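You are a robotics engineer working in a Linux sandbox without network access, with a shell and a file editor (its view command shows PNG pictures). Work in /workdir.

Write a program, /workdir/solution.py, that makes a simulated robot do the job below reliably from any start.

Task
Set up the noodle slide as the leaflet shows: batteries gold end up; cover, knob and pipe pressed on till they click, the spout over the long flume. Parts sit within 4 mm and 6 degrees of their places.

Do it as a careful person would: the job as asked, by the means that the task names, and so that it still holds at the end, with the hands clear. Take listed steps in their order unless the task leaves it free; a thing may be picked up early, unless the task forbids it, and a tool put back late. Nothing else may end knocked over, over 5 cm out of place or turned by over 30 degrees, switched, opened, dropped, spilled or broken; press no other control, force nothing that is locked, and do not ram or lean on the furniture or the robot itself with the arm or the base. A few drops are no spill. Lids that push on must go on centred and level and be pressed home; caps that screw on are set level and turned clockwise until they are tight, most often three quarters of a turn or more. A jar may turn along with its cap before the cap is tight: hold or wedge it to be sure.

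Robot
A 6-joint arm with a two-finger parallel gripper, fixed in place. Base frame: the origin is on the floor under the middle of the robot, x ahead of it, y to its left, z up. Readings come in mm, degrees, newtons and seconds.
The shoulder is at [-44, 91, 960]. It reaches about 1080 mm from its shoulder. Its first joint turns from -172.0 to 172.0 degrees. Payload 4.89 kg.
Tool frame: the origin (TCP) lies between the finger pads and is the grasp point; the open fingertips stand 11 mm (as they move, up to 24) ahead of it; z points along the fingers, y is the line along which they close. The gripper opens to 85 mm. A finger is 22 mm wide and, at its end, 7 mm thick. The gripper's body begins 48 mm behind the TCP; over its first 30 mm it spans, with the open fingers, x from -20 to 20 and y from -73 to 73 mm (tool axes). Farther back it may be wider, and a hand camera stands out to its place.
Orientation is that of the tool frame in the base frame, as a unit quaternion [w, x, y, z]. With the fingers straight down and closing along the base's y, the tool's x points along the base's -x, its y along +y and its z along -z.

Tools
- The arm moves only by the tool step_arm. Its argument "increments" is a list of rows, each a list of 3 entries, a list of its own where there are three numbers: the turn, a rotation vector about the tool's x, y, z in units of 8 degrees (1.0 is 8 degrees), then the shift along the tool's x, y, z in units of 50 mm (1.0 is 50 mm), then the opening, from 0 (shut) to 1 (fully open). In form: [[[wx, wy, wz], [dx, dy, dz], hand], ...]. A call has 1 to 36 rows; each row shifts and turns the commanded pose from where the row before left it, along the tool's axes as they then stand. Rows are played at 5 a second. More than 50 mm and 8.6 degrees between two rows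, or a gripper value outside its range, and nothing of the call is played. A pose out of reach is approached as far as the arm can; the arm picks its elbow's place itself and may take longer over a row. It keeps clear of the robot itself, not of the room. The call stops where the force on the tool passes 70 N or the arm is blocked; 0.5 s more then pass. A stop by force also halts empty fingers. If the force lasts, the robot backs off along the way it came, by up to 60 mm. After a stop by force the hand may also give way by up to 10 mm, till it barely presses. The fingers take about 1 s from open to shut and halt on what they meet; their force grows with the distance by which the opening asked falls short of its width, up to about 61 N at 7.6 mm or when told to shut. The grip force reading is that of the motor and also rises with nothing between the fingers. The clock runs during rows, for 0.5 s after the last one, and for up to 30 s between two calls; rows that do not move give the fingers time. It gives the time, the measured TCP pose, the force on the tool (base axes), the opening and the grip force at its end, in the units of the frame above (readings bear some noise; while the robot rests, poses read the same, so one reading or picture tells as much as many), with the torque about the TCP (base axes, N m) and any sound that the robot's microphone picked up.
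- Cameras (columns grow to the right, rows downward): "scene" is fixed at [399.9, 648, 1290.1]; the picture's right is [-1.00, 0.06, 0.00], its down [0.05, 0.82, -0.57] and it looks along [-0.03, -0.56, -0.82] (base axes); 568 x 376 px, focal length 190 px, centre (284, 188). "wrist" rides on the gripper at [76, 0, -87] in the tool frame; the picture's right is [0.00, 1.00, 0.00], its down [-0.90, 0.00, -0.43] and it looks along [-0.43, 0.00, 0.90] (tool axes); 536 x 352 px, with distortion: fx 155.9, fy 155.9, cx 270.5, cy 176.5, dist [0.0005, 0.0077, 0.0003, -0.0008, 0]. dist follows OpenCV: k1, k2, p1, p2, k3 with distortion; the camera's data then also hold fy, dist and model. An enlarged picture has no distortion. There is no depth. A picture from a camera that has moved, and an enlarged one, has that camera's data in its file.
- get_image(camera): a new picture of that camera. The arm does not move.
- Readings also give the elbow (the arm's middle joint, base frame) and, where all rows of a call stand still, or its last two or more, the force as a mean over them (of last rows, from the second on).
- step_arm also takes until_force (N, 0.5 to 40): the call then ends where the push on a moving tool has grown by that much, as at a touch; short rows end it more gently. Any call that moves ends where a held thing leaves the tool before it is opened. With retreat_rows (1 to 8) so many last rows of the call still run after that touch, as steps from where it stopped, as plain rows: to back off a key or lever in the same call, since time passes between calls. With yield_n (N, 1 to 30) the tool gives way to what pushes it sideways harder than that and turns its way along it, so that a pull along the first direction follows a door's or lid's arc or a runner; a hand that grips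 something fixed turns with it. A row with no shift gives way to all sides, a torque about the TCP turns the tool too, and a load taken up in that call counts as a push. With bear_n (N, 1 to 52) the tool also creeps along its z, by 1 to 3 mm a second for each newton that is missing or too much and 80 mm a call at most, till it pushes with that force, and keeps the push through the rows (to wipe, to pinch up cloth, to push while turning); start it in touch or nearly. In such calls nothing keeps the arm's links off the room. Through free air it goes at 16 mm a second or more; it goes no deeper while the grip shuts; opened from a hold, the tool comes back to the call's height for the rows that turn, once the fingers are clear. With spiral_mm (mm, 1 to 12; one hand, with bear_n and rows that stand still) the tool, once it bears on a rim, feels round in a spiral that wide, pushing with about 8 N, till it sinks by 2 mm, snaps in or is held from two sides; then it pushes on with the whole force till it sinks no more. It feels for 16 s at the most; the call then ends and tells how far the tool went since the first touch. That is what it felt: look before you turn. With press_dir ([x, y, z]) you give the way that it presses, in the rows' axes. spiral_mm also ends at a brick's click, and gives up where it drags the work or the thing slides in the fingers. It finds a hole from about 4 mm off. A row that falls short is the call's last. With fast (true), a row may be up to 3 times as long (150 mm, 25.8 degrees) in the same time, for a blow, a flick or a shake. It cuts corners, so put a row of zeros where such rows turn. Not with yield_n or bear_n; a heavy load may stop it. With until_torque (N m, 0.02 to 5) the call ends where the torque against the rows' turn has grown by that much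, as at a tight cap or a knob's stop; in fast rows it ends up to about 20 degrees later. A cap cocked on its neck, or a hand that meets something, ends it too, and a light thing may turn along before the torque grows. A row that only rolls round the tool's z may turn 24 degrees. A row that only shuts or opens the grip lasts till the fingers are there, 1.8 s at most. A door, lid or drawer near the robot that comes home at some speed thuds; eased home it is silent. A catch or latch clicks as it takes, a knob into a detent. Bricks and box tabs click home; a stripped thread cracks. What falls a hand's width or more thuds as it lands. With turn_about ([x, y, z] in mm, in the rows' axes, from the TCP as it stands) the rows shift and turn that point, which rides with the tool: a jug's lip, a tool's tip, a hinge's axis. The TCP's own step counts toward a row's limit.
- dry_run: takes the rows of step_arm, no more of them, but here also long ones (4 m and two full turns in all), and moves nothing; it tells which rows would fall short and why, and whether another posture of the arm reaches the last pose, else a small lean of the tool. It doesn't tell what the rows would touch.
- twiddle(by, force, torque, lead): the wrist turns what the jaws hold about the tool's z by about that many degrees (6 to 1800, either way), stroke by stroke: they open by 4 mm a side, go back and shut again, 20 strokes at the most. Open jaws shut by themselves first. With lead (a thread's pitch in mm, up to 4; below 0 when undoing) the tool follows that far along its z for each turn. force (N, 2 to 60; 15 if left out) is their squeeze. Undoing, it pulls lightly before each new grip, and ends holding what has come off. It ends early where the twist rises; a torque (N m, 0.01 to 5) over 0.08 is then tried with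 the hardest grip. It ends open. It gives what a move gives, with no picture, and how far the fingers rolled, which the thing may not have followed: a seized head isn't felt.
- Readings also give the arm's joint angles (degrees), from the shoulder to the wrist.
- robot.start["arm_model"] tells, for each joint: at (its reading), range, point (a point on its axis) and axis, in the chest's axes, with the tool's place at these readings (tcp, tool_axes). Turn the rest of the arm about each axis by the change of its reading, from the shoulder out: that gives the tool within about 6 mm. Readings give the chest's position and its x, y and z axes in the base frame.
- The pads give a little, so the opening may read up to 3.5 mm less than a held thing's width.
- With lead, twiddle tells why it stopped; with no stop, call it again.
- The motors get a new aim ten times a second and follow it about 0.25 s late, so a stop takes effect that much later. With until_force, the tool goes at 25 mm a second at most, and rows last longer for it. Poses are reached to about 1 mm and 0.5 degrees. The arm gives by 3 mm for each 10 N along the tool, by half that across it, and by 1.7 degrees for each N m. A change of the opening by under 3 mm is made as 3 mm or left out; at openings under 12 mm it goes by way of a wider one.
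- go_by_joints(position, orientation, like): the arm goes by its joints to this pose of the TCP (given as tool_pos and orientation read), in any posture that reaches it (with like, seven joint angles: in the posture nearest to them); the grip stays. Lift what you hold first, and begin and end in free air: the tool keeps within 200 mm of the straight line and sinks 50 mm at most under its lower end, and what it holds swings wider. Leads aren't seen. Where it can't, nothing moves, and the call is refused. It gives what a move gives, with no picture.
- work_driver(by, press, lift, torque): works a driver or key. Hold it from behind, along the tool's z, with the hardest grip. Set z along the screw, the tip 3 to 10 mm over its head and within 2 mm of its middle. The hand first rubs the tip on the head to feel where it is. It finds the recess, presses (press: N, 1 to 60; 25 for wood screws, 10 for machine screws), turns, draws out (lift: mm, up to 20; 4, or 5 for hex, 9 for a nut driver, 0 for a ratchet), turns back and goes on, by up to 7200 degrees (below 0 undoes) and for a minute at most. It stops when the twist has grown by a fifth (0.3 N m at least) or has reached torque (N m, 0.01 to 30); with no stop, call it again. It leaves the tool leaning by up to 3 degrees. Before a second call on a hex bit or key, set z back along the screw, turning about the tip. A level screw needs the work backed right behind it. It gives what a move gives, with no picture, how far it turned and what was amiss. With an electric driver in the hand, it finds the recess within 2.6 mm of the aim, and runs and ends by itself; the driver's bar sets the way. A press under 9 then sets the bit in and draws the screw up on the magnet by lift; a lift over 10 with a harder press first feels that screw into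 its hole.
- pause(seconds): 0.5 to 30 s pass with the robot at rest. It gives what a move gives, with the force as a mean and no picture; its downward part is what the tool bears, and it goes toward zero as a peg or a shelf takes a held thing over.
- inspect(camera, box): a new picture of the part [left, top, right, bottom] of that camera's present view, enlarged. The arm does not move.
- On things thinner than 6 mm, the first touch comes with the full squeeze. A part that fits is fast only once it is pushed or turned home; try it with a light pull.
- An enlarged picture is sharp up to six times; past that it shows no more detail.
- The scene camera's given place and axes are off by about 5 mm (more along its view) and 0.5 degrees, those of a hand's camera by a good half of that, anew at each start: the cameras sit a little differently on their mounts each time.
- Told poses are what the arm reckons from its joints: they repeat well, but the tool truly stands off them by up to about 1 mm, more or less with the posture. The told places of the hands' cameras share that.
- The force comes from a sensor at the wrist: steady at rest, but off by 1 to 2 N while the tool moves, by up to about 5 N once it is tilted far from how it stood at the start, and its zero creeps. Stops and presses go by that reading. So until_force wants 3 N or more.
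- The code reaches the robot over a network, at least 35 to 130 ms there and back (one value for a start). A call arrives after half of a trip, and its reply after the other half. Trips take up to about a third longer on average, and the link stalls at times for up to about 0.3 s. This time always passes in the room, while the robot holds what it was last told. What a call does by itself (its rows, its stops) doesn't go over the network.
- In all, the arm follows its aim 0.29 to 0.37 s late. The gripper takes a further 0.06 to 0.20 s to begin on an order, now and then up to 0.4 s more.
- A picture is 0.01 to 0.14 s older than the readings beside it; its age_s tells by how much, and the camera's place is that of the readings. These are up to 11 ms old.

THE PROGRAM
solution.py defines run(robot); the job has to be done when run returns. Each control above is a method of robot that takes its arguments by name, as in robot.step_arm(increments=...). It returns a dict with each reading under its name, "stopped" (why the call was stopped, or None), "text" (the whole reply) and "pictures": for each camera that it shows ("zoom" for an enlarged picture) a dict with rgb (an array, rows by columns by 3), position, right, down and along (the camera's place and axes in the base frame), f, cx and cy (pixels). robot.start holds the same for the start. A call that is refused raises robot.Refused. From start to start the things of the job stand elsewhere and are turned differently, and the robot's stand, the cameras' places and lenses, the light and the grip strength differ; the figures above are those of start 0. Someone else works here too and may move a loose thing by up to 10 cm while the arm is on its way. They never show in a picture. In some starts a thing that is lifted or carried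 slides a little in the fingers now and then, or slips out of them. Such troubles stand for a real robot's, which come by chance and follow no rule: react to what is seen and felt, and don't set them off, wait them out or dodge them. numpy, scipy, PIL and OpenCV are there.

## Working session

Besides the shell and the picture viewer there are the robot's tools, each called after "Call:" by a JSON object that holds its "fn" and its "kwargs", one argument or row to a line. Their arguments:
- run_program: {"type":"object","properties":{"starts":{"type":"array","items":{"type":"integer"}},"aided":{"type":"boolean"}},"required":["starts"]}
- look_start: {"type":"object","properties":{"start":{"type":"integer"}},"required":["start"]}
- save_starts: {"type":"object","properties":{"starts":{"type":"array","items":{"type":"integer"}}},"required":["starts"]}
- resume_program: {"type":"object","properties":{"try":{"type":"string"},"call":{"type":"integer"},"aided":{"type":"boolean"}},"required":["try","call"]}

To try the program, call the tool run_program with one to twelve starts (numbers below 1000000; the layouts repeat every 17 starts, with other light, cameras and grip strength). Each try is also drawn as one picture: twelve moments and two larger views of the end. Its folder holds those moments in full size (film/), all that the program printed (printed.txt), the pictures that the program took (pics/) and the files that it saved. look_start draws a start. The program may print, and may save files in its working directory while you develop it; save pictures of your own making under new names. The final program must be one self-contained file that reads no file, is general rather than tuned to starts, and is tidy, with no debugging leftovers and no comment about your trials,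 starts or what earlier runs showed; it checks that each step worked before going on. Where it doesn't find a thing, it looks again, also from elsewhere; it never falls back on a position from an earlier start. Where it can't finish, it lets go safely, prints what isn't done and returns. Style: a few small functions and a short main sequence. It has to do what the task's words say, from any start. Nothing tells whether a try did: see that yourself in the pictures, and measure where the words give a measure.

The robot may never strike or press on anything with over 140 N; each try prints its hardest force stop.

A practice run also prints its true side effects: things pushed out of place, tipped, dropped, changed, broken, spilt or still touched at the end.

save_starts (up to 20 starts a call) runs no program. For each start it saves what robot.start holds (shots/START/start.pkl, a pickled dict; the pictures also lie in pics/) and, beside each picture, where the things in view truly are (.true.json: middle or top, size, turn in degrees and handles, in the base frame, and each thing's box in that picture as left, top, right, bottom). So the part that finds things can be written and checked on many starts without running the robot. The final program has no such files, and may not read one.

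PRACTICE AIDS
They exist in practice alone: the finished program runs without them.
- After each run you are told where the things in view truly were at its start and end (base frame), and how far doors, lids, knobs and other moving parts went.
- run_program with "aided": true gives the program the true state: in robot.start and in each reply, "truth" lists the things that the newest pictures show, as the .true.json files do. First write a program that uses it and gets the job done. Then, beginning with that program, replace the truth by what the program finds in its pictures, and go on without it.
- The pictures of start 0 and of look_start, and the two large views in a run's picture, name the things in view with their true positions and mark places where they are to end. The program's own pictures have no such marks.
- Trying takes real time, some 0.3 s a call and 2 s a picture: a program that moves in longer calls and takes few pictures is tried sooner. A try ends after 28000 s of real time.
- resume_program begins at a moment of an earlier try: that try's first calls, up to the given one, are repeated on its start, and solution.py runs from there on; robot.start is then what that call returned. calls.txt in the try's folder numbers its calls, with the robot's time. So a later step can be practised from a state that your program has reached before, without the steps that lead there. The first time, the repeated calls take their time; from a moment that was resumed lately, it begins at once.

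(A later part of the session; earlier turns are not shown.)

```bash
cd /workdir && ls dev && wc -l dev/p*.py && ls runs | tail -20
```

```text
a_tmp.py
cal.pkl
cal16.npy
collect.py
collect2.py
det.py
ed.py
exp0.py
exp1.py
exp2.py
explib.py
gt.pkl
holds.pkl
meas.py
meas_base.py
meas_cup.py
meas_fl.py
meas_fl2.py
meas_fl3.py
meas_parts.py
meas_parts2.py
mk.sh
mk_gt.py
motion0.py
off.py
p1_space.py
p2_shapes.py
p3_arm.py
p4_vision.py
p5_search.py
p6_robot.py
p7_look.py
p8_job.py
plan_pic.py
rep.py
sh.py
t_bias.py
t_board.py
t_c1.py
t_cal.py
t_chain.py
t_close.py
t_col.py
t_col2.py
t_d.py
t_gt.py
t_hold0.py
t_hold1.py
t_hold2.py
t_hold3.py
t_leaf.py
t_look.py
t_one.py
t_plan.py
t_plan2.py
t_prof.py
t_rev.py
t_rev2.py
t_rolled.py
t_search.py
t_show.py
t_survey.py
t_x.py
util.py
z_debug.py
z_scene.py
z_scene2.py
   97 dev/p1_space.py
  254 dev/p2_shapes.py
   92 dev/p3_arm.py
  251 dev/p4_vision.py
  143 dev/p5_search.py
  208 dev/p6_robot.py
  250 dev/p7_look.py
  433 dev/p8_job.py
   19 dev/plan_pic.py
 1747 total
018_start64
018_start66
018_start67
018_start73
018_start76
018_start82
019_start10
019_start11
019_start13
019_start14
019_start2
019_start5
019_start7
019_start8
020_start10
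020_start12
020_start3
020_start4
020_start6
020_start9
```

```bash
cd /workdir && cat dev/p8_job.py
```

```text
# ---------------------------------------------------------------- choosing grasps and places

HOVER, STROKE, MARGIN, PLAYS = 50, 26, 1.2, (10, 6, 3.5)


class Grasp:
    """A way to take a pinch. Hold is the tool's pose in the part's frame, slant its angle to the part's axis, and
    squeezed the grasp that comes of it once the fingers have shut."""

    def __init__(self, pinch, pitched=0, depth_share=1):
        self.pinch, self.width, self.cost = pinch, pinch.width, pinch.cost + 4 * (1 - depth_share)
        self.hold = backed(pinch.frame @ pitch(pitched) @ DOWN, fingertip(pinch.width) - pinch.depth * depth_share)
        self.slant = round(lean_of(self.hold))
        self.squeezed = Grasp(pinch.ends_in) if pinch.ends_in else self
        self.is_exact = self.squeezed is self
        self.corners = apply(self.hold, box_corners(hand_boxes(self.width + 2 * PLAYS[-1])))


@cache
def grasps(kind):
    """All grasps of a kind but those with which the hand would reach below the standing part's foot."""
    variants = list(product(range(-135, 136, 15), (1, .5, .1)))
    every = [Grasp(pinch, *variant) for pinch in kind.pinches for variant in ([()] if pinch.ends_in else variants)]
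    return [grasp for grasp in every if grasp.slant > 80 or grasp.corners[..., 2].min() > MARGIN]


def grasps_from_above(kind, T):
    """The grasps, with their leans, in which the hand keeps off the floor under a part at this pose."""
    every, floor = grasps(kind), (kind.shape.corners @ T[2, :3]).min()
    leans = lean_of(T @ np.array([grasp.hold for grasp in every]))
    return [(g, lean) for g, lean in zip(every, leans) if lean < 58 and (g.corners @ T[2, :3]).min() > floor + MARGIN]


class Planner:
    """Weighs grasps and places for one part while nothing moves. A cost is infinite where the hand doesn't fit."""

    def __init__(self, room, part):
        self.room, self.part, self.rooms = room, part, {}

    def room_at(self, tool, width):
        """The cost of coming to a pose with open fingers, or of leaving it, and the best opening for that."""
        key = (tool.round(2) + 0).tobytes(), width
        if key not in self.rooms:
            options = [(np.inf, width)]
            if reachable(tool) and reachable(backed(tool, HOVER)):
                for play in PLAYS:
                    opening = min(width + 2 * play, FULL_OPENING)
                    stages = [(0, opening), (0, width), (HOVER / 2, opening), (HOVER, opening)]
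                    gap = min(self.room.hand_clearance(backed(tool, back), w, self.part) for back, w in stages)
                    if gap > MARGIN:
                        options.append((.3 * (10 - play) + max(0, 7 - gap) ** 2 / 6 + (roll_of(tool) / 130) ** 2, opening))
                    if gap > 7 or gap < -8:
                        break
            self.rooms[key] = min(options)
        return self.rooms[key]

    def fits_hand(self, grasp):
        skin = apply(inverse(grasp.hold), self.part.kind.shape.skin)
        stages = [(0, grasp.width + 5), (0, grasp.width + 20), (15, grasp.width + 12), (30, grasp.width + 12)]
        return all(gap_between(skin + UP * back, hand_boxes(min(w, FULL_OPENING))) > .5 for back, w in stages)

    @cached_property
    def seats(self):
        return [self.room.base @ self.part.seat @ spin(turn) for turn in self.part.kind.spins]

    @cached_property
    def free_spots(self):
        """Points on the board with room round them, the roomy, near and handy ones first."""
        room, near = self.room, self.part.middle if self.part.hold is None else self.room.arm.tool[:3, 3]
        half = min(self.part.kind.shape.box[1, 0], 55)
        spots = apply(room.board, [(x, y, 0) for x in range(-400, 401, 40) for y in range(-120, 121, 30)
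                                   if max(abs(x) - 440, abs(y) - 165) < -half - 20])
        others = KDTree(np.vstack([apply(T, shape.skin)[:, :2] for shape, T in room.things(self.part)]))
        gaps = others.query(spots[:, :2])[0] - half
        awkward = np.maximum(abs(length((spots - WAIST)[:, :2]) - 610) - 130, 0)
        order = np.argsort(length(spots - near) / 100 - np.minimum(gaps, 60) / 20 + awkward / 25)
        return spots[order[gaps[order] > 12]]

    def to_seat(self, hold, width):
        """The cost, goal and opening for seating the part with this hold."""
        if lean_of(self.seats[0] @ hold) > 33:
            return np.inf, None, width
        lift = UP * (self.part.kind.lead + 15)
        goals = [goal for goal in self.seats if reachable(shifted(goal @ hold, lift))]
        options = [(*self.room_at(goal @ hold, width), goal) for goal in goals]
        cost, opening, goal = min(options, key=lambda option: option[0], default=(np.inf, width, None))
        return cost, goal, opening

    def can_stand_up(self, goal):
        """Whether a part that lies at the goal could be taken so that it can then be set upright."""
        options = [(abs(lean - 40) / 3 + grasp.cost + grasp.slant / 10, grasp)
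                   for grasp, lean in grasps_from_above(self.part.kind, goal) if grasp.squeezed.slant <= 60 and lean <= 55]
        return any(self.room_at(goal @ grasp.hold, grasp.width)[0] < 8 and self.fits_hand(grasp)
                   and self.to_spot(grasp.squeezed.hold, grasp.squeezed.width)[0] < np.inf
                   for _, grasp in sorted(options, key=lambda option: option[0])[:15])

    def spot_for(self, hold, width, attitude, rise=0, is_good=None):
        """The cost, goal and opening for setting it down in this attitude. The hand's room is judged higher by rise."""
        shape = self.part.kind.shape
        attitude = shifted(attitude, -UP * apply(attitude, shape.corners)[:, 2].min())
        outward = heading((attitude @ hold)[:3, 2] - attitude[:3, 2])
        for rank, spot in enumerate(self.free_spots[:30]):
            for turn in (0, 30, -30, 60, -60, 90, -90, 135, -135, 180):
                goal = pose(spot) @ spin(heading(spot - WAIST) - outward + turn) @ attitude
                above = shifted(goal, UP * 20)
                if reachable(above @ hold) and self.room.clearance(above, shape.box[None], self.part) > 12:
                    cost, opening = self.room_at(shifted(goal @ hold, UP * rise), width)
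                    if cost < 6 + rank / 5 and (is_good is None or is_good(goal)):
                        return cost + rank / 20, goal, opening
        return np.inf, None, width

    def to_spot(self, hold, width):
        """A spot where the part stands upright if the hold allows that, and else lies ready to be stood up."""
        if lean_of(hold) <= 80:
            return self.spot_for(hold, width, np.eye(4))
        lying = min((pose(turn=hold[:3, 1] * turn) for turn in (-90, 90)), key=lambda T: lean_of(T @ hold))
        if np.ptp(apply(lying, self.part.kind.shape.corners)[:, 2]) > 75:
            return np.inf, None, width
        return self.spot_for(hold, width, lying, is_good=self.can_stand_up)

    def to_any_spot(self, hold, width):
        """A spot for a part that has shifted in the fingers: they may meet the board first, and it may hang askew."""
        standing = self.spot_for(hold, width, np.eye(4), rise=6)
        if standing[0] < np.inf:
            return standing
        return self.spot_for(hold, width, pose(turn=turn_onto(hold[:3, 2], -UP)), rise=6)

    def destination(self, may_seat):
        """Where the held part is to go, the opening to let it go with, and whether that is its seat."""
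        for plan in [self.to_seat] * may_seat + [self.to_spot, self.to_any_spot]:
            cost, goal, opening = plan(self.part.hold, self.room.arm.opening)
            if cost < np.inf:
                return goal, opening, plan == self.to_seat
        raise Trouble(f"no room to set the {self.part.kind.name} down")

    def best_grasp(self, options, onward):
        """The cheapest of the (cost, grasp) options together with what follows it, and its opening."""
        best, tried = (np.inf, None, None), 0
        for cost, grasp in sorted(options, key=lambda option: option[0]):
            if cost >= best[0] or tried > (40 if best[1] else 150):
                break
            extra, opening = self.room_at(self.part.pose @ grasp.hold, grasp.width)
            if cost + extra < best[0] and self.fits_hand(grasp):
                tried += 1
                total = cost + extra + onward(grasp.squeezed.hold, grasp.squeezed.width)[0]
                best = min(best, (total, grasp, opening), key=lambda option: option[0])
        return best[1:]

    def grasp(self):
        """A grasp that can seat the part, or else one that can set it down better, or None; and its opening."""
        handy = [(g, g.cost + 8 * self.part.misses.count(g.pinch), lean)
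                 for g, lean in grasps_from_above(self.part.kind, self.part.pose)]
        grasp, opening = self.best_grasp([(cost + (lean / 15) ** 2 + g.slant / 4, g) for g, cost, lean in handy
                                          if g.slant <= 30 and lean < 42 and g.is_exact], self.to_seat)
        if grasp:
            return grasp, opening
        return self.best_grasp([(cost + (lean / 25) ** 2 + (g.slant / 25) ** 2 + 15 * (g.slant > 80), g)
                                for g, cost, lean in handy], self.to_spot)

    def strokes(self):
        """Level strokes along the part's top, the one that takes it furthest into the open first. What rolls under
        the fingers goes half as far as they do."""
        room, shape, T = self.room, self.part.kind.shape, self.part.pose
        skin = apply(T, shape.skin[::5])
        around = np.vstack([apply(at, other.skin) for other, at in [*room.things(self.part), room.leaflet]])
        around = KDTree(around[around[:, 2] > skin[:, 2].min() + 2.5])
        rolling = np.cross(T[:3, 2], UP) * (self.part.kind.spins == ANY_TURN)

        def gain(stroke):
            shift = stroke - rolling * (rolling @ stroke) / 2
            gaps = np.array([around.query(skin + shift * share)[0] for share in (0, .3, .6, 1)]).clip(max=30)
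            outward = np.diff(abs(apply(inverse(room.board), [T[:3, 3], T[:3, 3] + shift])[:, 1]).clip(100))[0]
            is_blocked = gaps.min() < min(gaps[0].min(), 4) - 1
            return gaps[-1].mean() - gaps[0].mean() - outward / 4 - 100 * is_blocked

        gains = {azimuth: gain(ray(azimuth, 0) * STROKE) for azimuth in range(0, 360, 15)}
        return [ray(azimuth, 0) * STROKE for azimuth in sorted(gains, key=gains.get, reverse=True) if gains[azimuth] > .3]

    def drag(self):
        """The pose and the stroke with which the shut fingers can draw the part away from what lies round it."""
        skin = apply(self.part.pose, self.part.kind.shape.skin)
        top = skin[np.argmax(skin[:, 2] - length(skin - self.part.middle) ** 2 / 2000)]
        for stroke, lean in product(self.strokes(), (0, 20)):
            for azimuth, turn in product(range(0, 360, 45) if lean else [0], (0, 180, 45, -45, 135, -135, 90, -90)):
                tip = pose(top - stroke / 4, ray(azimuth, 0) * lean) @ spin(heading(stroke) + turn) @ DOWN
                first = backed(tip, fingertip(0))
                tools = [backed(first, HOVER), first, shifted(first, stroke / 2), shifted(first, stroke)]
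                if all(reachable(T) and self.room.hand_clearance(T, 0, self.part) > MARGIN for T in tools):
                    return first, stroke
        raise Trouble(f"no room to grip the {self.part.kind.name}")


# ---------------------------------------------------------------- handling

SEATINGS, MOST_ACTIONS, MOST_TROUBLES = 2, 36, 16


def approach(room, part, hold):
    """Goes to hover before the pose at which the tool has this hold, and measures the part again. Tells that pose."""
    arm, shape = room.arm, part.kind.shape
    room.travel(backed(part.pose @ hold, HOVER))
    views = [arm.view(part.middle, shape.radius + 15)]
    found = fitted(shape, part.pose, views, room.screens(part), 4, (3, 3, .1, .1, .1, 3))
    if found.share < SURE or length(apply(found.pose, shape.middle) - part.middle) > 4:
        raise Trouble(f"the {part.kind.name} has moved")
    part.pose = found.pose
    arm.move(backed(part.pose @ hold, HOVER - 10))
    return part.pose @ hold


def drag_out(room, part):
    """Draws a part that can't be gripped into the open, with the shut fingers bearing lightly on its top."""
    arm = room.arm
    start, stroke = Planner(room, part).drag()
    arm.grip(0)
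    tool = approach(room, part, inverse(part.pose) @ start)
    if arm.feel(backed(tool, -4), 3):
        arm.bear(way(arm.tool, shifted(arm.tool, stroke), 2), 5)
    withdraw(arm, 0)


def close_on(room, part, grasp, tool):
    """Goes down to the pose and shuts the fingers. Tells the hold, or None if they haven't got the part."""
    arm, squeezed = room.arm, grasp.squeezed
    if not arm.feel(tool, 6, 5):
        arm.grip(squeezed.width - part.kind.squeeze)
        if arm.is_pinching and squeezed.width - 4.5 < arm.opening < grasp.width + 2.5:
            x, _, z = apply(inverse(tool), arm.tool[:3, 3])
            return squeezed.hold @ pose((x, 0, z))
    return None


def pick(room, part):
    """Takes a part. One that was pressed and gave no click is first tried with a light pull, and left if it is fast."""
    arm, was_pressed = room.arm, is_seated(room, part)
    grasp, opening = Planner(room, part).grasp()
    if grasp is None:
        return drag_out(room, part)
    arm.asked = opening
    hold = close_on(room, part, grasp, approach(room, part, grasp.hold))
    if hold is None:
        part.misses.append(grasp.pinch)
        withdraw(arm, opening)
        raise Trouble(f"the fingers missed the {part.kind.name}")
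    part.has_clicked = was_pressed and arm.feel(shifted(arm.tool, UP * 8), 5)
    if part.has_clicked:
        return withdraw(arm, opening)
    part.pose, part.hold, part.deliveries = None, hold, 0 if grasp.is_exact else SEATINGS


def withdraw(arm, opening):
    arm.grip(opening)
    arm.move(backed(arm.tool, HOVER), stride=12)


SLIPS = [*(pose((0, 0, slide), (0, swing, 0)) for swing in (-24, -12, -5, 0, 5, 12, 24) for slide in (0, 7)),
         *(pose(turn=(0, swing, 0)) for swing in (-70, -55, -40, 40, 55, 70)),
         *(pose(turn=(roll, 0, 0)) for roll in (-18, -9, 9, 18))]


def measure_hold(room, part):
    """Measures how the part lies in the fingers, between which it can slide and swing. Tells whether it was seen."""
    arm, shape = room.arm, part.kind.shape
    expected, pads = arm.tool @ inverse(part.hold), arm.tool @ pose((0, 0, 12))
    views = [arm.view(apply(expected, shape.middle), shape.radius + 15)]
    options = views, room.screens(part), 6, (3, 1.2, 3, .7, 2, 2), arm.tool[:3, :3]
    found = fitted(shape, expected, *options)
    if found.share < .75:
        rivals = [fitted(shape, pads @ slip @ inverse(pads) @ expected, *options) for slip in SLIPS]
        clearly_better = [rival for rival in rivals if rival.share > max(found.share + .2, .5)
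                          and rival.lines * rival.on_edges > 1.2 * found.lines * found.on_edges]
        found = max(clearly_better, key=lambda rival: rival.share, default=found)
    if found.share > SURE:
        part.hold = inverse(found.pose) @ arm.tool
    return found.share > SURE


def lower(room, part, goal, lead):
    """Lowers the held part onto its goal, feeling round if it meets a rim. Tells whether it got there."""
    arm, slack = room.arm, np.clip(lead / 2, 2.5, 5) if lead else 7

    def height():
        return (arm.tool @ inverse(part.hold))[2, 3] - goal[2, 3] - 2 * part.kind.clicks

    arm.move(shifted(goal @ part.hold, UP * (lead + 10)))
    arm.feel(shifted(goal @ part.hold, UP * -6))
    if 2 < height() < lead - 5:
        arm.feel(shifted(goal @ part.hold, UP * -6), 6)
    if lead and height() > slack:
        arm.bear([arm.tool] * 3, 10, spiral_mm=4)
    return height() < slack + 1


def release(room, part, opening):
    part.pose, part.hold = room.arm.tool @ inverse(part.hold), None
    withdraw(room.arm, opening)


def deliver(room, part):
    """Takes the held part to its seat, or to a free spot if it has to be gripped anew. If that has failed too, it is
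    set down there by feel alone."""
    part.deliveries += 1
    may_seat, is_strict = part.deliveries <= SEATINGS, part.deliveries <= SEATINGS + 1
    arm, goal = room.arm, None
    for _ in range(4):
        hovered = goal
        goal, opening, is_seat = Planner(room, part).destination(may_seat)
        if hovered is not None and length(goal[:3, 3] - hovered[:3, 3]) < 60:
            break
        room.carry(shifted(goal @ part.hold, UP * (part.kind.lead * is_seat + 20)))
        if not measure_hold(room, part) and is_strict:
            raise Trouble(f"the {part.kind.name} isn't to be seen in the fingers")
        if is_seat and not check_base(room, [arm.view(goal[:3, 3], 130)]):
            may_seat = False
    clicks, above = arm.clicks, arm.tool
    if not lower(room, part, goal, part.kind.lead * is_seat) and is_strict:
        arm.move(above, stride=10)
        raise Trouble(f"the {part.kind.name} doesn't go down into its place")
    part.has_clicked = is_seat and arm.clicks > clicks
    release(room, part, opening)


def press_home(room, part):
    """Presses on the part with the shut fingers, harder and harder and with no push to the side. Tells whether it
    clicked."""
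    arm = room.arm
    top = apply(part.pose, UP * part.kind.shape.corners[:, 2].max())
    tools = [pose(top + UP * fingertip(0)) @ spin(turn) @ DOWN for turn in range(0, 360, 30)]
    tool = max(filter(reachable, tools), key=lambda T: room.hand_clearance(T, 0, part) - abs(roll_of(T)) / 50)
    arm.grip(0)
    room.travel(backed(tool, 25))
    arm.move(backed(tool, 6))
    unloaded, clicks = arm.force, arm.clicks
    arm.feel(backed(tool, -4))
    for push in range(8, 62, 4):
        arm.rest()
        if arm.clicks > clicks:
            break
        excess = arm.force - unloaded - UP * push
        arm.play([shifted(arm.tool, np.clip(excess * (.1, .1, .25), -2.5, 2.5))])
    arm.move(backed(tool, 45), stride=8)
    part.has_clicked = arm.clicks > clicks
    return part.has_clicked


def recover(room):
    """After a trouble: notes a part that has left the fingers."""
    arm, part = room.arm, room.held
    if part:
        arm.rest()
        if not arm.is_pinching:
            part.lose(arm.tool[:3, 3].copy())
            withdraw(arm, arm.opening + 20)


def let_go(room):
    """Sets a held part down on a free spot or, failing that, right where it is."""
    try:
        if room.held:
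            room.held.deliveries = SEATINGS + 1
            deliver(room, room.held)
    except Trouble:
        recover(room)
        if room.held:
            room.arm.feel(shifted(room.arm.tool, UP * -300))
            release(room, room.held, room.arm.opening + 20)


def choose(room, name, seat, turn):
    """The part for a seat: one that is on it already, or else those of its kind in turn."""
    find_lost(room)
    spare = sorted((p for p in room.parts if p.kind.name == name and p not in room.installed), key=lambda p: p.middle[0])
    near = [p for p in spare if length((p.middle - (room.base @ seat)[:3, 3])[:2]) < 25]
    part = near[0] if near else spare[turn % len(spare)]
    part.seat = seat
    return part


def advance(room, part, attempt):
    """Looks at a part that isn't held, and does the next thing that brings it to its seat."""
    locate(room, part, attempt)
    if is_seated(room, part) and (part.has_clicked or not part.kind.clicks):
        room.installed.append(part)
    elif part.has_clicked and misfit(room, part)[0] < 8:
        raise Trouble(f"the {part.kind.name} has clicked home askew")
    elif not (is_seated(room, part) and press_home(room, part)):
        pick(room, part)


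def install(room, name, seat):
    """Does one step of the leaflet, and repeats what went wrong till the part is seen in its seat."""
    troubles = 0
    for _ in range(MOST_ACTIONS):
        try:
            if room.held:
                deliver(room, room.held)
            else:
                advance(room, choose(room, name, seat, troubles // 3), troubles)
        except Trouble as trouble:
            print(f"{name}: {trouble}")
            troubles += 1
            recover(room)
        if is_done(room, seat):
            return
        if troubles > MOST_TROUBLES:
            break
    raise Trouble(f"the {name} couldn't be put in its place")


def is_done(room, seat):
    return any(part.seat is seat for part in room.installed)


def open_steps(room):
    return [(name, seat) for name, seat in STEPS if not is_done(room, seat)]


def run(robot):
    room = Room(robot)
    try:
        calibrate(room)
        for _ in range(2 * len(STEPS)):
            if not open_steps(room):
                review(room)
            if not open_steps(room):
                return print("The noodle slide is set up.")
            install(room, *open_steps(room)[0])
        raise Trouble("parts keep leaving their places")
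    except Trouble as trouble:
        print(f"Stopped, as {trouble}. Not done: {', '.join(name for name, _ in open_steps(room))}.")
        let_go(room)
```

```bash
cd /workdir && cat dev/p6_robot.py dev/p7_look.py
```

```text
# ---------------------------------------------------------------- the robot's controls

class Arm:
    """The robot's controls in terms of poses, with its newest readings."""

    def __init__(self, robot):
        self.robot, self.asked, self.clicks = robot, FULL_OPENING, 0
        self.lens = robot.start["pictures"]["wrist"]
        self.mount, self.cast = np.eye(4), None
        self.note(robot.start)

    def note(self, reply):
        w, x, y, z = reply["orientation"]
        self.tool = pose(reply["tool_pos"], Rotation.from_quat([x, y, z, w]).as_rotvec(degrees=True))
        self.opening, self.force = reply["gripper_width"], np.array(reply.get("mean force", reply["force"]))
        self.clicks += "snap" in str(reply.get("heard"))

    @property
    def is_pinching(self):
        return self.opening > (self.asked + 1.5 if self.asked else .5)

    def play(self, poses, **options):
        """Goes through the poses. Tells why the robot stopped, if it did."""
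        steps = [inverse(a) @ b for a, b in zip([self.tool, *poses], poses)]
        rows = [[(turn_of(step) / 8).tolist(), (step[:3, 3] / 50).tolist(), self.asked / FULL_OPENING] for step in steps]
        for first in range(0, len(rows), 36):
            try:
                reply = self.robot.step_arm(increments=rows[first:first + 36], **options)
            except self.robot.Refused as refusal:
                raise Trouble(f"a move was refused: {refusal}") from refusal
            self.note(reply)
            if reply["stopped"]:
                return reply["stopped"]
        return None

    def move(self, *goals, stride=45):
        """Goes through free air by way of the goals, and comes to rest at the last."""
        for _ in range(3):
            poses = [T for a, b in zip([self.tool, *goals], goals) for T in way(a, b, stride, 8)]
            stop = self.play(poses + poses[-1:] * 2)
            if stop:
                raise Trouble(f"the arm {stop}")
            goals = goals[-1:]
            off = length(self.tool[:3, 3] - goals[0][:3, 3])
            if off < 2:
                return
        if off > 6:
            raise FellShort("the arm fell short of its pose")

    def feel(self, goal, force=4, stride=2):
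        """Creeps to the goal or till it touches something. Tells whether it did."""
        stop = self.play(way(self.tool, goal, stride), until_force=force)
        if stop and "the force on the tool changed" not in stop:
            raise Trouble(f"the arm {stop}")
        return bool(stop)

    def bear(self, poses, force, **options):
        """Goes through the poses, bearing down with this force."""
        self.play(poses, bear_n=force, press_dir=(-UP @ self.tool[:3, :3]).tolist(), **options)

    def grip(self, opening):
        self.asked = float(np.clip(opening, 0, FULL_OPENING))
        self.play([self.tool])

    def rest(self):
        self.play([self.tool] * 2)

    def view(self, point, half):
        """A picture that reaches at least half to each side of the point, as far as the camera allows."""
        whole = np.array(self.lens["rgb"].shape[1::-1])
        local = apply(inverse(self.tool @ CAMERA), point)
        zoom = self.lens["f"] / max(local[2], 20)
        size = whole / 2 * np.clip(2 * half * zoom / whole[1], 1 / 6, 1)
        centre = np.clip(local[:2] * zoom + (self.lens["cx"], self.lens["cy"]), size, whole - size)
        box = np.r_[centre - size, centre + size].clip(0, np.tile(whole, 2)).tolist()
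        picture = self.robot.inspect(camera="wrist", box=box)["pictures"]["zoom"]
        if self.cast is None:
            self.cast = colour_cast(picture["rgb"])
        return View(picture, self.tool, self.opening, self.mount, self.cast)


# ---------------------------------------------------------------- what is where

# In the board's frame: the table, the board, the side wall, the leaflets at the back, and the room that parts take up.
FURNITURE = np.array([[(-1500, -205, -800), (700, 900, -BOARD_THICKNESS)], [(-440, -165, -50), (440, 165, 0)],
                      [(650, -1500, -800), (900, 900, 1500)], [(-450, 375, -50), (450, 900, 290)]])
PARTS_SPACE = np.array([[(-640, -250, -BOARD_THICKNESS), (520, 220, 158)]])
LEAFLET_PLACE = pose((0, 184, 0), (-30, 0, 0))
LEAFLET_STAND = np.array([[(-216, 0, -20), (216, 25, 295)], [(-145, 0, -20), (145, 250, 295)]])
LATTICE = np.array(list(product(np.linspace(0, 1, 4), np.linspace(0, 1, 3), np.linspace(0, 1, 8))))


def gap_between(points, boxes, limit=30.):
    """How far the points keep off the boxes, up to the limit."""
    points, boxes = np.array(points.T, np.float32, order="C"), boxes[..., None].astype(np.float32)
    near = points[:, ((points > boxes.min((0, 1)) - limit) & (points < boxes.max((0, 1)) + limit)).all(0)].copy("C")
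    return float(np.maximum(boxes[:, 0] - near, near - boxes[:, 1]).max(1).min(initial=limit))


@dataclass(eq=False)
class Part:
    """A part lies at its pose or is held, with hold as the tool's pose in its frame. With neither it is lost, and
    was last known to be near its trace."""
    kind: Kind
    pose: np.ndarray = None
    hold: np.ndarray = None
    trace: np.ndarray = None
    seat: np.ndarray = None
    has_clicked: bool = False
    deliveries: int = 0
    misses: list = field(default_factory=list)

    @property
    def middle(self):
        return apply(self.pose, self.kind.shape.middle)

    def lose(self, trace):
        self.pose, self.hold, self.trace = None, None, trace


class Room:
    """The robot and all that it knows of its surroundings."""

    def __init__(self, robot):
        self.arm = Arm(robot)
        self.parts = [Part(kind) for kind in KINDS.values() for name, _ in STEPS if name == kind.name]
        self.installed = []
        self.base = self.board = None
        self.is_base_lost = False

    @property
    def held(self):
        return next((part for part in self.parts if part.hold is not None), None)

    @property
    def lost(self):
        return [part for part in self.parts if part.pose is None and part.hold is None]

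    def shift_base(self, T):
        for part in self.installed:
            part.pose = T @ inverse(self.base) @ part.pose
        self.base = T

    def things(self, but=None):
        found = [(part.kind.shape, part.pose) for part in self.parts if part.pose is not None and part is not but]
        return found + [(BASE, self.base)] * (but is not BASE and self.base is not None)

    @property
    def leaflet(self):
        return LEAFLET, self.board @ LEAFLET_PLACE

    def screens(self, but=None, colours=COLOURS):
        """The triangles of all things but one."""
        things = [*self.things(but), self.leaflet]
        if self.held and self.held is not but:
            things.append((self.held.kind.shape, self.arm.tool @ inverse(self.held.hold)))
        return np.vstack([apply(T, shape.corners)[shape.faces[np.isin(shape.face_colours, colours)]] for shape, T in things])

    def clearance(self, T, boxes, but=None):
        """How far boxes, given in the frame T, keep off the furniture and all things but one."""
        points = apply(T, (boxes[:, :1] + LATTICE * (boxes[:, 1:] - boxes[:, :1])).reshape(-1, 3))
        solid = np.r_[FURNITURE, PARTS_SPACE] if self.lost else FURNITURE
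        gaps = [gap_between(apply(inverse(self.board), points), solid),
                gap_between(apply(inverse(self.board @ LEAFLET_PLACE), points), LEAFLET_STAND)]
        for shape, at in self.things(but):
            local = inverse(T) @ at
            if gap_between(apply(local, [shape.middle]), boxes, 500) < shape.radius + 30:
                gaps.append(gap_between(apply(local, shape.skin), boxes))
        return min(gaps)

    def hand_clearance(self, tool, opening, but=None):
        joints = apply(inverse(tool), wrist(tool)[0])
        return self.clearance(tool, np.r_[hand_boxes(opening), np.stack([joints - 58, joints + 58], 1)], but)

    def load_clearance(self, tool):
        own = self.clearance(tool @ inverse(self.held.hold), self.held.kind.shape.box[None])
        return min(own, self.hand_clearance(tool, self.arm.opening))

    def travel(self, goal):
        """Takes the empty hand to the goal on the lowest straight way that is clear."""
        start, opening = self.arm.tool, max(self.arm.opening, self.arm.asked)
        for margin, height in product((18, 4), min(start[2, 3], goal[2, 3]) + np.arange(0, 400, 20)):
            first, last = (shifted(T, UP * max(0, height - T[2, 3])) for T in (start, goal))
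            route = [within_reach(T) for T in [first, *way(first, last)]]
            if all(self.hand_clearance(T, opening) > margin for T in route):
                return self.arm.move(route[0], *route, route[-1], goal)
        raise Trouble("no clear way for the hand")

    def carry(self, goal):
        """Takes the held part to the goal gently, keeping close over whatever lies on the way."""
        line = [self.arm.tool, *way(self.arm.tool, goal, 15, 4)]
        ends, stations = (line[0][2, 3], goal[2, 3]), np.arange(len(line))
        heights = np.r_[ends[0], np.full(len(line) - 2, min(ends)), ends[1]]

        @cache
        def at(station, height):
            tool = within_reach(shifted(line[station], UP * (height - line[station][2, 3])))
            return tool, self.load_clearance(tool)

        for _ in range(100):
            heights = (heights - 15 * abs(stations[:, None] - stations)).max(1)
            route, gaps = zip(*map(at, stations, heights))
            if min(gaps) > 14:
                return self.arm.move(*route, goal, stride=22)
            heights += [(gap <= 14) * (18 - gap) for gap in gaps]
        raise Trouble(f"no clear way for the {self.held.kind.name}")


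# ---------------------------------------------------------------- looking

SURE, NEW_FIND, BASE_SURE = .38, .45, .5
SIGHT = pitch(8) @ DOWN @ pose(-CAMERA[:3, 3])
CLOSE_LOOKS = [(-60, 55), (0, 85), (60, 55)]


def ray(azimuth, slope):
    return (spin(azimuth) @ pitch(slope))[:3, 0]


def sighting(point, direction, distance, yaw):
    """The tool's pose at which the camera looks along a direction at a point, past the fingers."""
    return pose(point - direction * distance, turn_onto(-UP, direction)) @ spin(yaw) @ SIGHT


def viewpoint(room, point, wanted, roll, distance, taken):
    """The free pose from which the camera sees the point most nearly as wanted, and otherwise than before."""
    directions = [wanted] + [ray(azimuth, slope) for azimuth in range(0, 360, 20) for slope in (80, 68, 56, 44)]
    directions = [d for d in directions if all(angle_between(d, point - view.camera[:3, 3]) > 20 for view in taken)]
    options = [(angle_between(d, wanted) / 10 + 4 * abs(far - 1) + abs(yaw) / 40, d, distance * far, roll + yaw)
               for d, far, yaw in product(directions, (1, .8, 1.25, 1.6), (0, -40, 40))]
    for _, direction, far, yaw in sorted(options, key=lambda option: option[0]):
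        tool = sighting(point, direction, far, yaw)
        if reachable(tool) and room.hand_clearance(tool, FULL_OPENING) > 25:
            return tool
    raise Trouble("no place to look from")


def look(room, point, half, looks, distance, rolls=repeat(0)):
    """Views of a point, one for each (azimuth, slope) of the looks."""
    views = []
    room.arm.asked = FULL_OPENING
    for (azimuth, slope), roll in zip(looks, rolls):
        with suppress(FellShort):
            room.travel(viewpoint(room, point, ray(azimuth, slope), roll, distance, views))
        views.append(room.arm.view(point, half))
    return views


def varied(looks, attempt):
    """The looks as they are at first, and from other sides at later attempts."""
    return [(azimuth + (0, 35, -35)[attempt % 3], slope - 8 * (attempt % 2)) for azimuth, slope in looks]


def spot_base(room):
    """Finds the base from high above, and takes the board to lie under it."""
    arm = room.arm
    for ahead, aside in [(600, 200), (600, -100), (600, 450), (750, 200), (480, 200)]:
        around = np.array([ahead, aside, 745.])
        high = within_reach(sighting(around, ray(0, 78), 500, 0))
        arm.move(within_reach(shifted(arm.tool, UP * max(0, high[2, 3] - arm.tool[2, 3]))), high)
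        views = [arm.view(around, 330)]
        best = max((fitted(BASE, T, views, NO_SCREENS, 8, LEVEL) for T in search_base(views, around, 350)),
                   key=lambda found: found.worth)
        if best.share > SURE:
            room.base, room.board = best.pose, pose(best.pose[:3, 3]) @ spin(-90)
            return views
    raise Trouble("the base isn't to be seen")


def calibrate(room):
    """Measures the base, and with it how the camera truly sits on the hand."""
    views = spot_base(room)
    for attempt in range(3):
        looks = varied([(0, 45), (70, 55), (150, 75), (0, 85), (-120, 75), (-70, 55), (-10, 65)], attempt)
        views += look(room, room.base[:3, 3] + UP * 20, 150, looks, 340, (0, 50, 110, 0, -110, -50, 0))
        for reach in (12, 3):
            room.base = fit(BASE, room.base, views, NO_SCREENS, reach, LEVEL, calibrate=True)
        if match(BASE, room.base, views, NO_SCREENS).share > BASE_SURE:
            room.arm.mount = inverse(views[0].told) @ views[0].camera
            return
        views = spot_base(room)
    raise Trouble("the base can't be measured")


def survey(room, attempt):
    """Views of the whole board, which is measured in them."""
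    views = []
    for station, along in enumerate((440, 220, 0, -220, -460)):
        looks = varied([(0, 88), (0, 58)], attempt)[::(-1) ** station]
        views += look(room, apply(room.board, (along, -25, 10)), 240, looks, 430)
    board = fitted(BOARD, search_board(views, room.base), views, room.screens(), 8, STANDING)
    if board.share > SURE:
        room.board = board.pose
    return views


def upright(room, T):
    """The nearest pose at which a part stands on the board or, beside that, on the table."""
    x, y, z = apply(inverse(room.board), T[:3, 3])
    rise = -z - BOARD_THICKNESS * (abs(x) > 440 or abs(y) > 165)
    return shifted(turned(T, turn_onto(T[:3, 2], UP), T[:3, 3]), UP * rise)


def is_standing(room, shape, T):
    return tilt_of(T) < 400 / shape.radius and abs(upright(room, T)[2, 3] - T[2, 3]) < 4.5


def settled(room, part, T, views, screens, reach):
    """The match near a pose, at which the part can rest: standing if it nearly does, a flume on both its feet."""
    shape, views = part.kind.shape, best_views(views, apply(T, part.kind.shape.middle))
    if shape in (SHORT_FLUME, LONG_FLUME) and tilt_of(T) < 35:
        T = turned(T, T[:3, 0] * -heading(T[2, 2:0:-1]), apply(T, UP * 48))
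        T = fit(shape, T, views, screens, reach, (20, 20, 20, .01, 20, 20), T[:3, :3])
    else:
        T = fit(shape, T, views, screens, reach)
    if is_standing(room, shape, T):
        return fitted(shape, upright(room, T), views, screens, 3, STANDING)
    return match(shape, T, views, screens)


def best_match(room, part, views, box, expected=()):
    """The best match for a part within a box of the board's frame, or None. Standing upright is likeliest."""
    kind, screens = part.kind, room.screens(part)
    others = KDTree(np.vstack([apply(T, shape.skin) for shape, T in room.things(part)]))

    def worth(found):
        is_taken = (others.query(apply(found.pose, kind.shape.skin[::7]))[0] < 2.5).mean() > .35
        return found.worth + .05 * found.lines * is_standing(room, kind.shape, found.pose) - 1e4 * is_taken

    def best_of(starts, reach):
        stood_up = [fit(kind.shape, upright(room, T), best_views(views, T[:3, 3]), screens, 10, STANDING)
                    for T in starts if tilt_of(T) < 10]
        return max((settled(room, part, T, views, screens, reach) for T in starts + stood_up), key=worth, default=None)

    known = room.screens(part, kind.colours)
    best = best_of([*expected, *guesses(kind, views, room.board @ pose(box[0]), box[1] - box[0], known)], 8)
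    for _ in range(3):
        if best is None or kind.spins == ANY_TURN and is_standing(room, kind.shape, best.pose):
            break
        rival = best_of(look_alikes(kind, best.pose), 5)
        if worth(rival) < worth(best) + .01 * best.lines:
            break
        best = rival
    return best if best and best.share > NEW_FIND and worth(best) > 0 else None


def box_round(room, point, half):
    x, y, _ = apply(inverse(room.board), point)
    return np.array([(x - half, y - half, -BOARD_THICKNESS), (x + half, y + half, 220)])


def find_lost(room):
    """Looks for the base if it has moved, and for the lost parts near their traces and over the whole board in turn."""
    if room.is_base_lost:
        find_base(room)
    for attempt in range(6):
        if not room.lost:
            return
        trace = room.lost[0].trace
        if attempt % 2 == 0 and trace is not None:
            around = np.r_[trace[:2], room.board[2, 3] + 25]
            views, box = look(room, around, 180, varied(CLOSE_LOOKS, attempt // 2), 380), box_round(room, around, 200)
        else:
            views, box = survey(room, attempt), PARTS_SPACE[0]
        check_others(room, views)
        for part in room.lost:
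            found = best_match(room, part, views, box)
            part.pose = found and found.pose
    if room.lost:
        raise Trouble(f"the {room.lost[0].kind.name} isn't to be found")


def check_others(room, views, but=None):
    """Measures the loose parts in view again; those that aren't where they were count as lost."""
    for part in room.parts:
        if part.pose is None or part is but or part in room.installed:
            continue
        showing = best_views(views, part.middle)
        if len(showing) > 1 and match(part.kind.shape, part.pose, showing, room.screens(part)).share < SURE:
            found = settled(room, part, part.pose, showing, room.screens(part), 6)
            if found.share > SURE:
                part.pose = found.pose
            elif found.lines > part.kind.shape.radius * 3:
                part.lose(part.middle)


def check_base(room, views):
    """Measures the base again. Tells whether it is where it was; if not, it counts as lost."""
    found = fitted(BASE, room.base, views, room.screens(BASE), 4, (8, 8, .7, .01, .01, 3))
    room.is_base_lost = found.share < BASE_SURE
    if not room.is_base_lost:
        room.shift_base(found.pose)
    return not room.is_base_lost


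def find_base(room):
    for attempt in range(3):
        views = look(room, room.base[:3, 3], 240, varied(CLOSE_LOOKS, attempt), 450)
        starts = [room.base, *search_base(views, room.base[:3, 3], 130)]
        best = max((fitted(BASE, T, views, NO_SCREENS, 8, LEVEL) for T in starts), key=lambda found: found.worth)
        if best.share > .3:
            room.shift_base(best.pose)
            if check_base(room, views):
                return
    raise Trouble("the base isn't to be found")


def misfit(room, part):
    """How far a part is off its seat, in mm and in degrees."""
    error = inverse(room.base @ part.seat) @ part.pose
    twist = 0 if part.kind.spins == ANY_TURN else min(abs(wrapped(heading(error[:3, 0]) - s)) for s in part.kind.spins)
    middle = (0, 0, part.kind.shape.middle[2])
    return length(apply(error, middle) - middle), max(tilt_of(error), twist)


def is_seated(room, part):
    """A part is judged more strictly while it is still easy to put right."""
    distance, angle = misfit(room, part)
    if part.has_clicked or part in room.installed:
        return distance < 3.6 and angle < 5.3
    return distance < 3 and angle < 3.5


def locate(room, part, attempt):
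    """Measures a part from close by, and checks what lies round it."""
    find_lost(room)
    shape, expected, is_on_base = part.kind.shape, part.middle, misfit(room, part)[0] < 30
    half = shape.radius + (50 if is_on_base else 100)
    views = look(room, expected, half, varied(CLOSE_LOOKS, attempt), max(280, 2.2 * half))
    if is_on_base and not check_base(room, views):
        raise Trouble("the base isn't where it was")
    check_others(room, views, part)
    found = fitted(shape, part.pose, views, room.screens(part), 4, (5, 5, 5, 4, 4, 4))
    if not (is_on_base and found.share > SURE):
        found = best_match(room, part, views, box_round(room, expected, half + 10), [part.pose])
    if found is None:
        part.lose(expected)
    else:
        part.pose = found.pose
    if room.lost or length(part.middle - expected) > 30:
        raise Trouble(f"the {[*room.lost, part][0].kind.name} isn't where it was")


def review(room):
    """Looks the whole slide over. A part that isn't in its seat no longer counts as installed."""
    for attempt in range(3):
        find_lost(room)
        looks = varied([(-60, 50), (0, 85), (60, 50), (0, 45)], attempt)
        views = look(room, room.base[:3, 3] + UP * 60, 170, looks, 380)
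        if check_base(room, views):
            break
    for part in [part for part in room.installed if part.kind.name not in COVERED]:
        found = fitted(part.kind.shape, part.pose, views, room.screens(part), 4, (5, 5, 5, 4, 4, 4))
        part.pose = found.pose
        if found.share < SURE or not is_seated(room, part):
            room.installed.remove(part)
```

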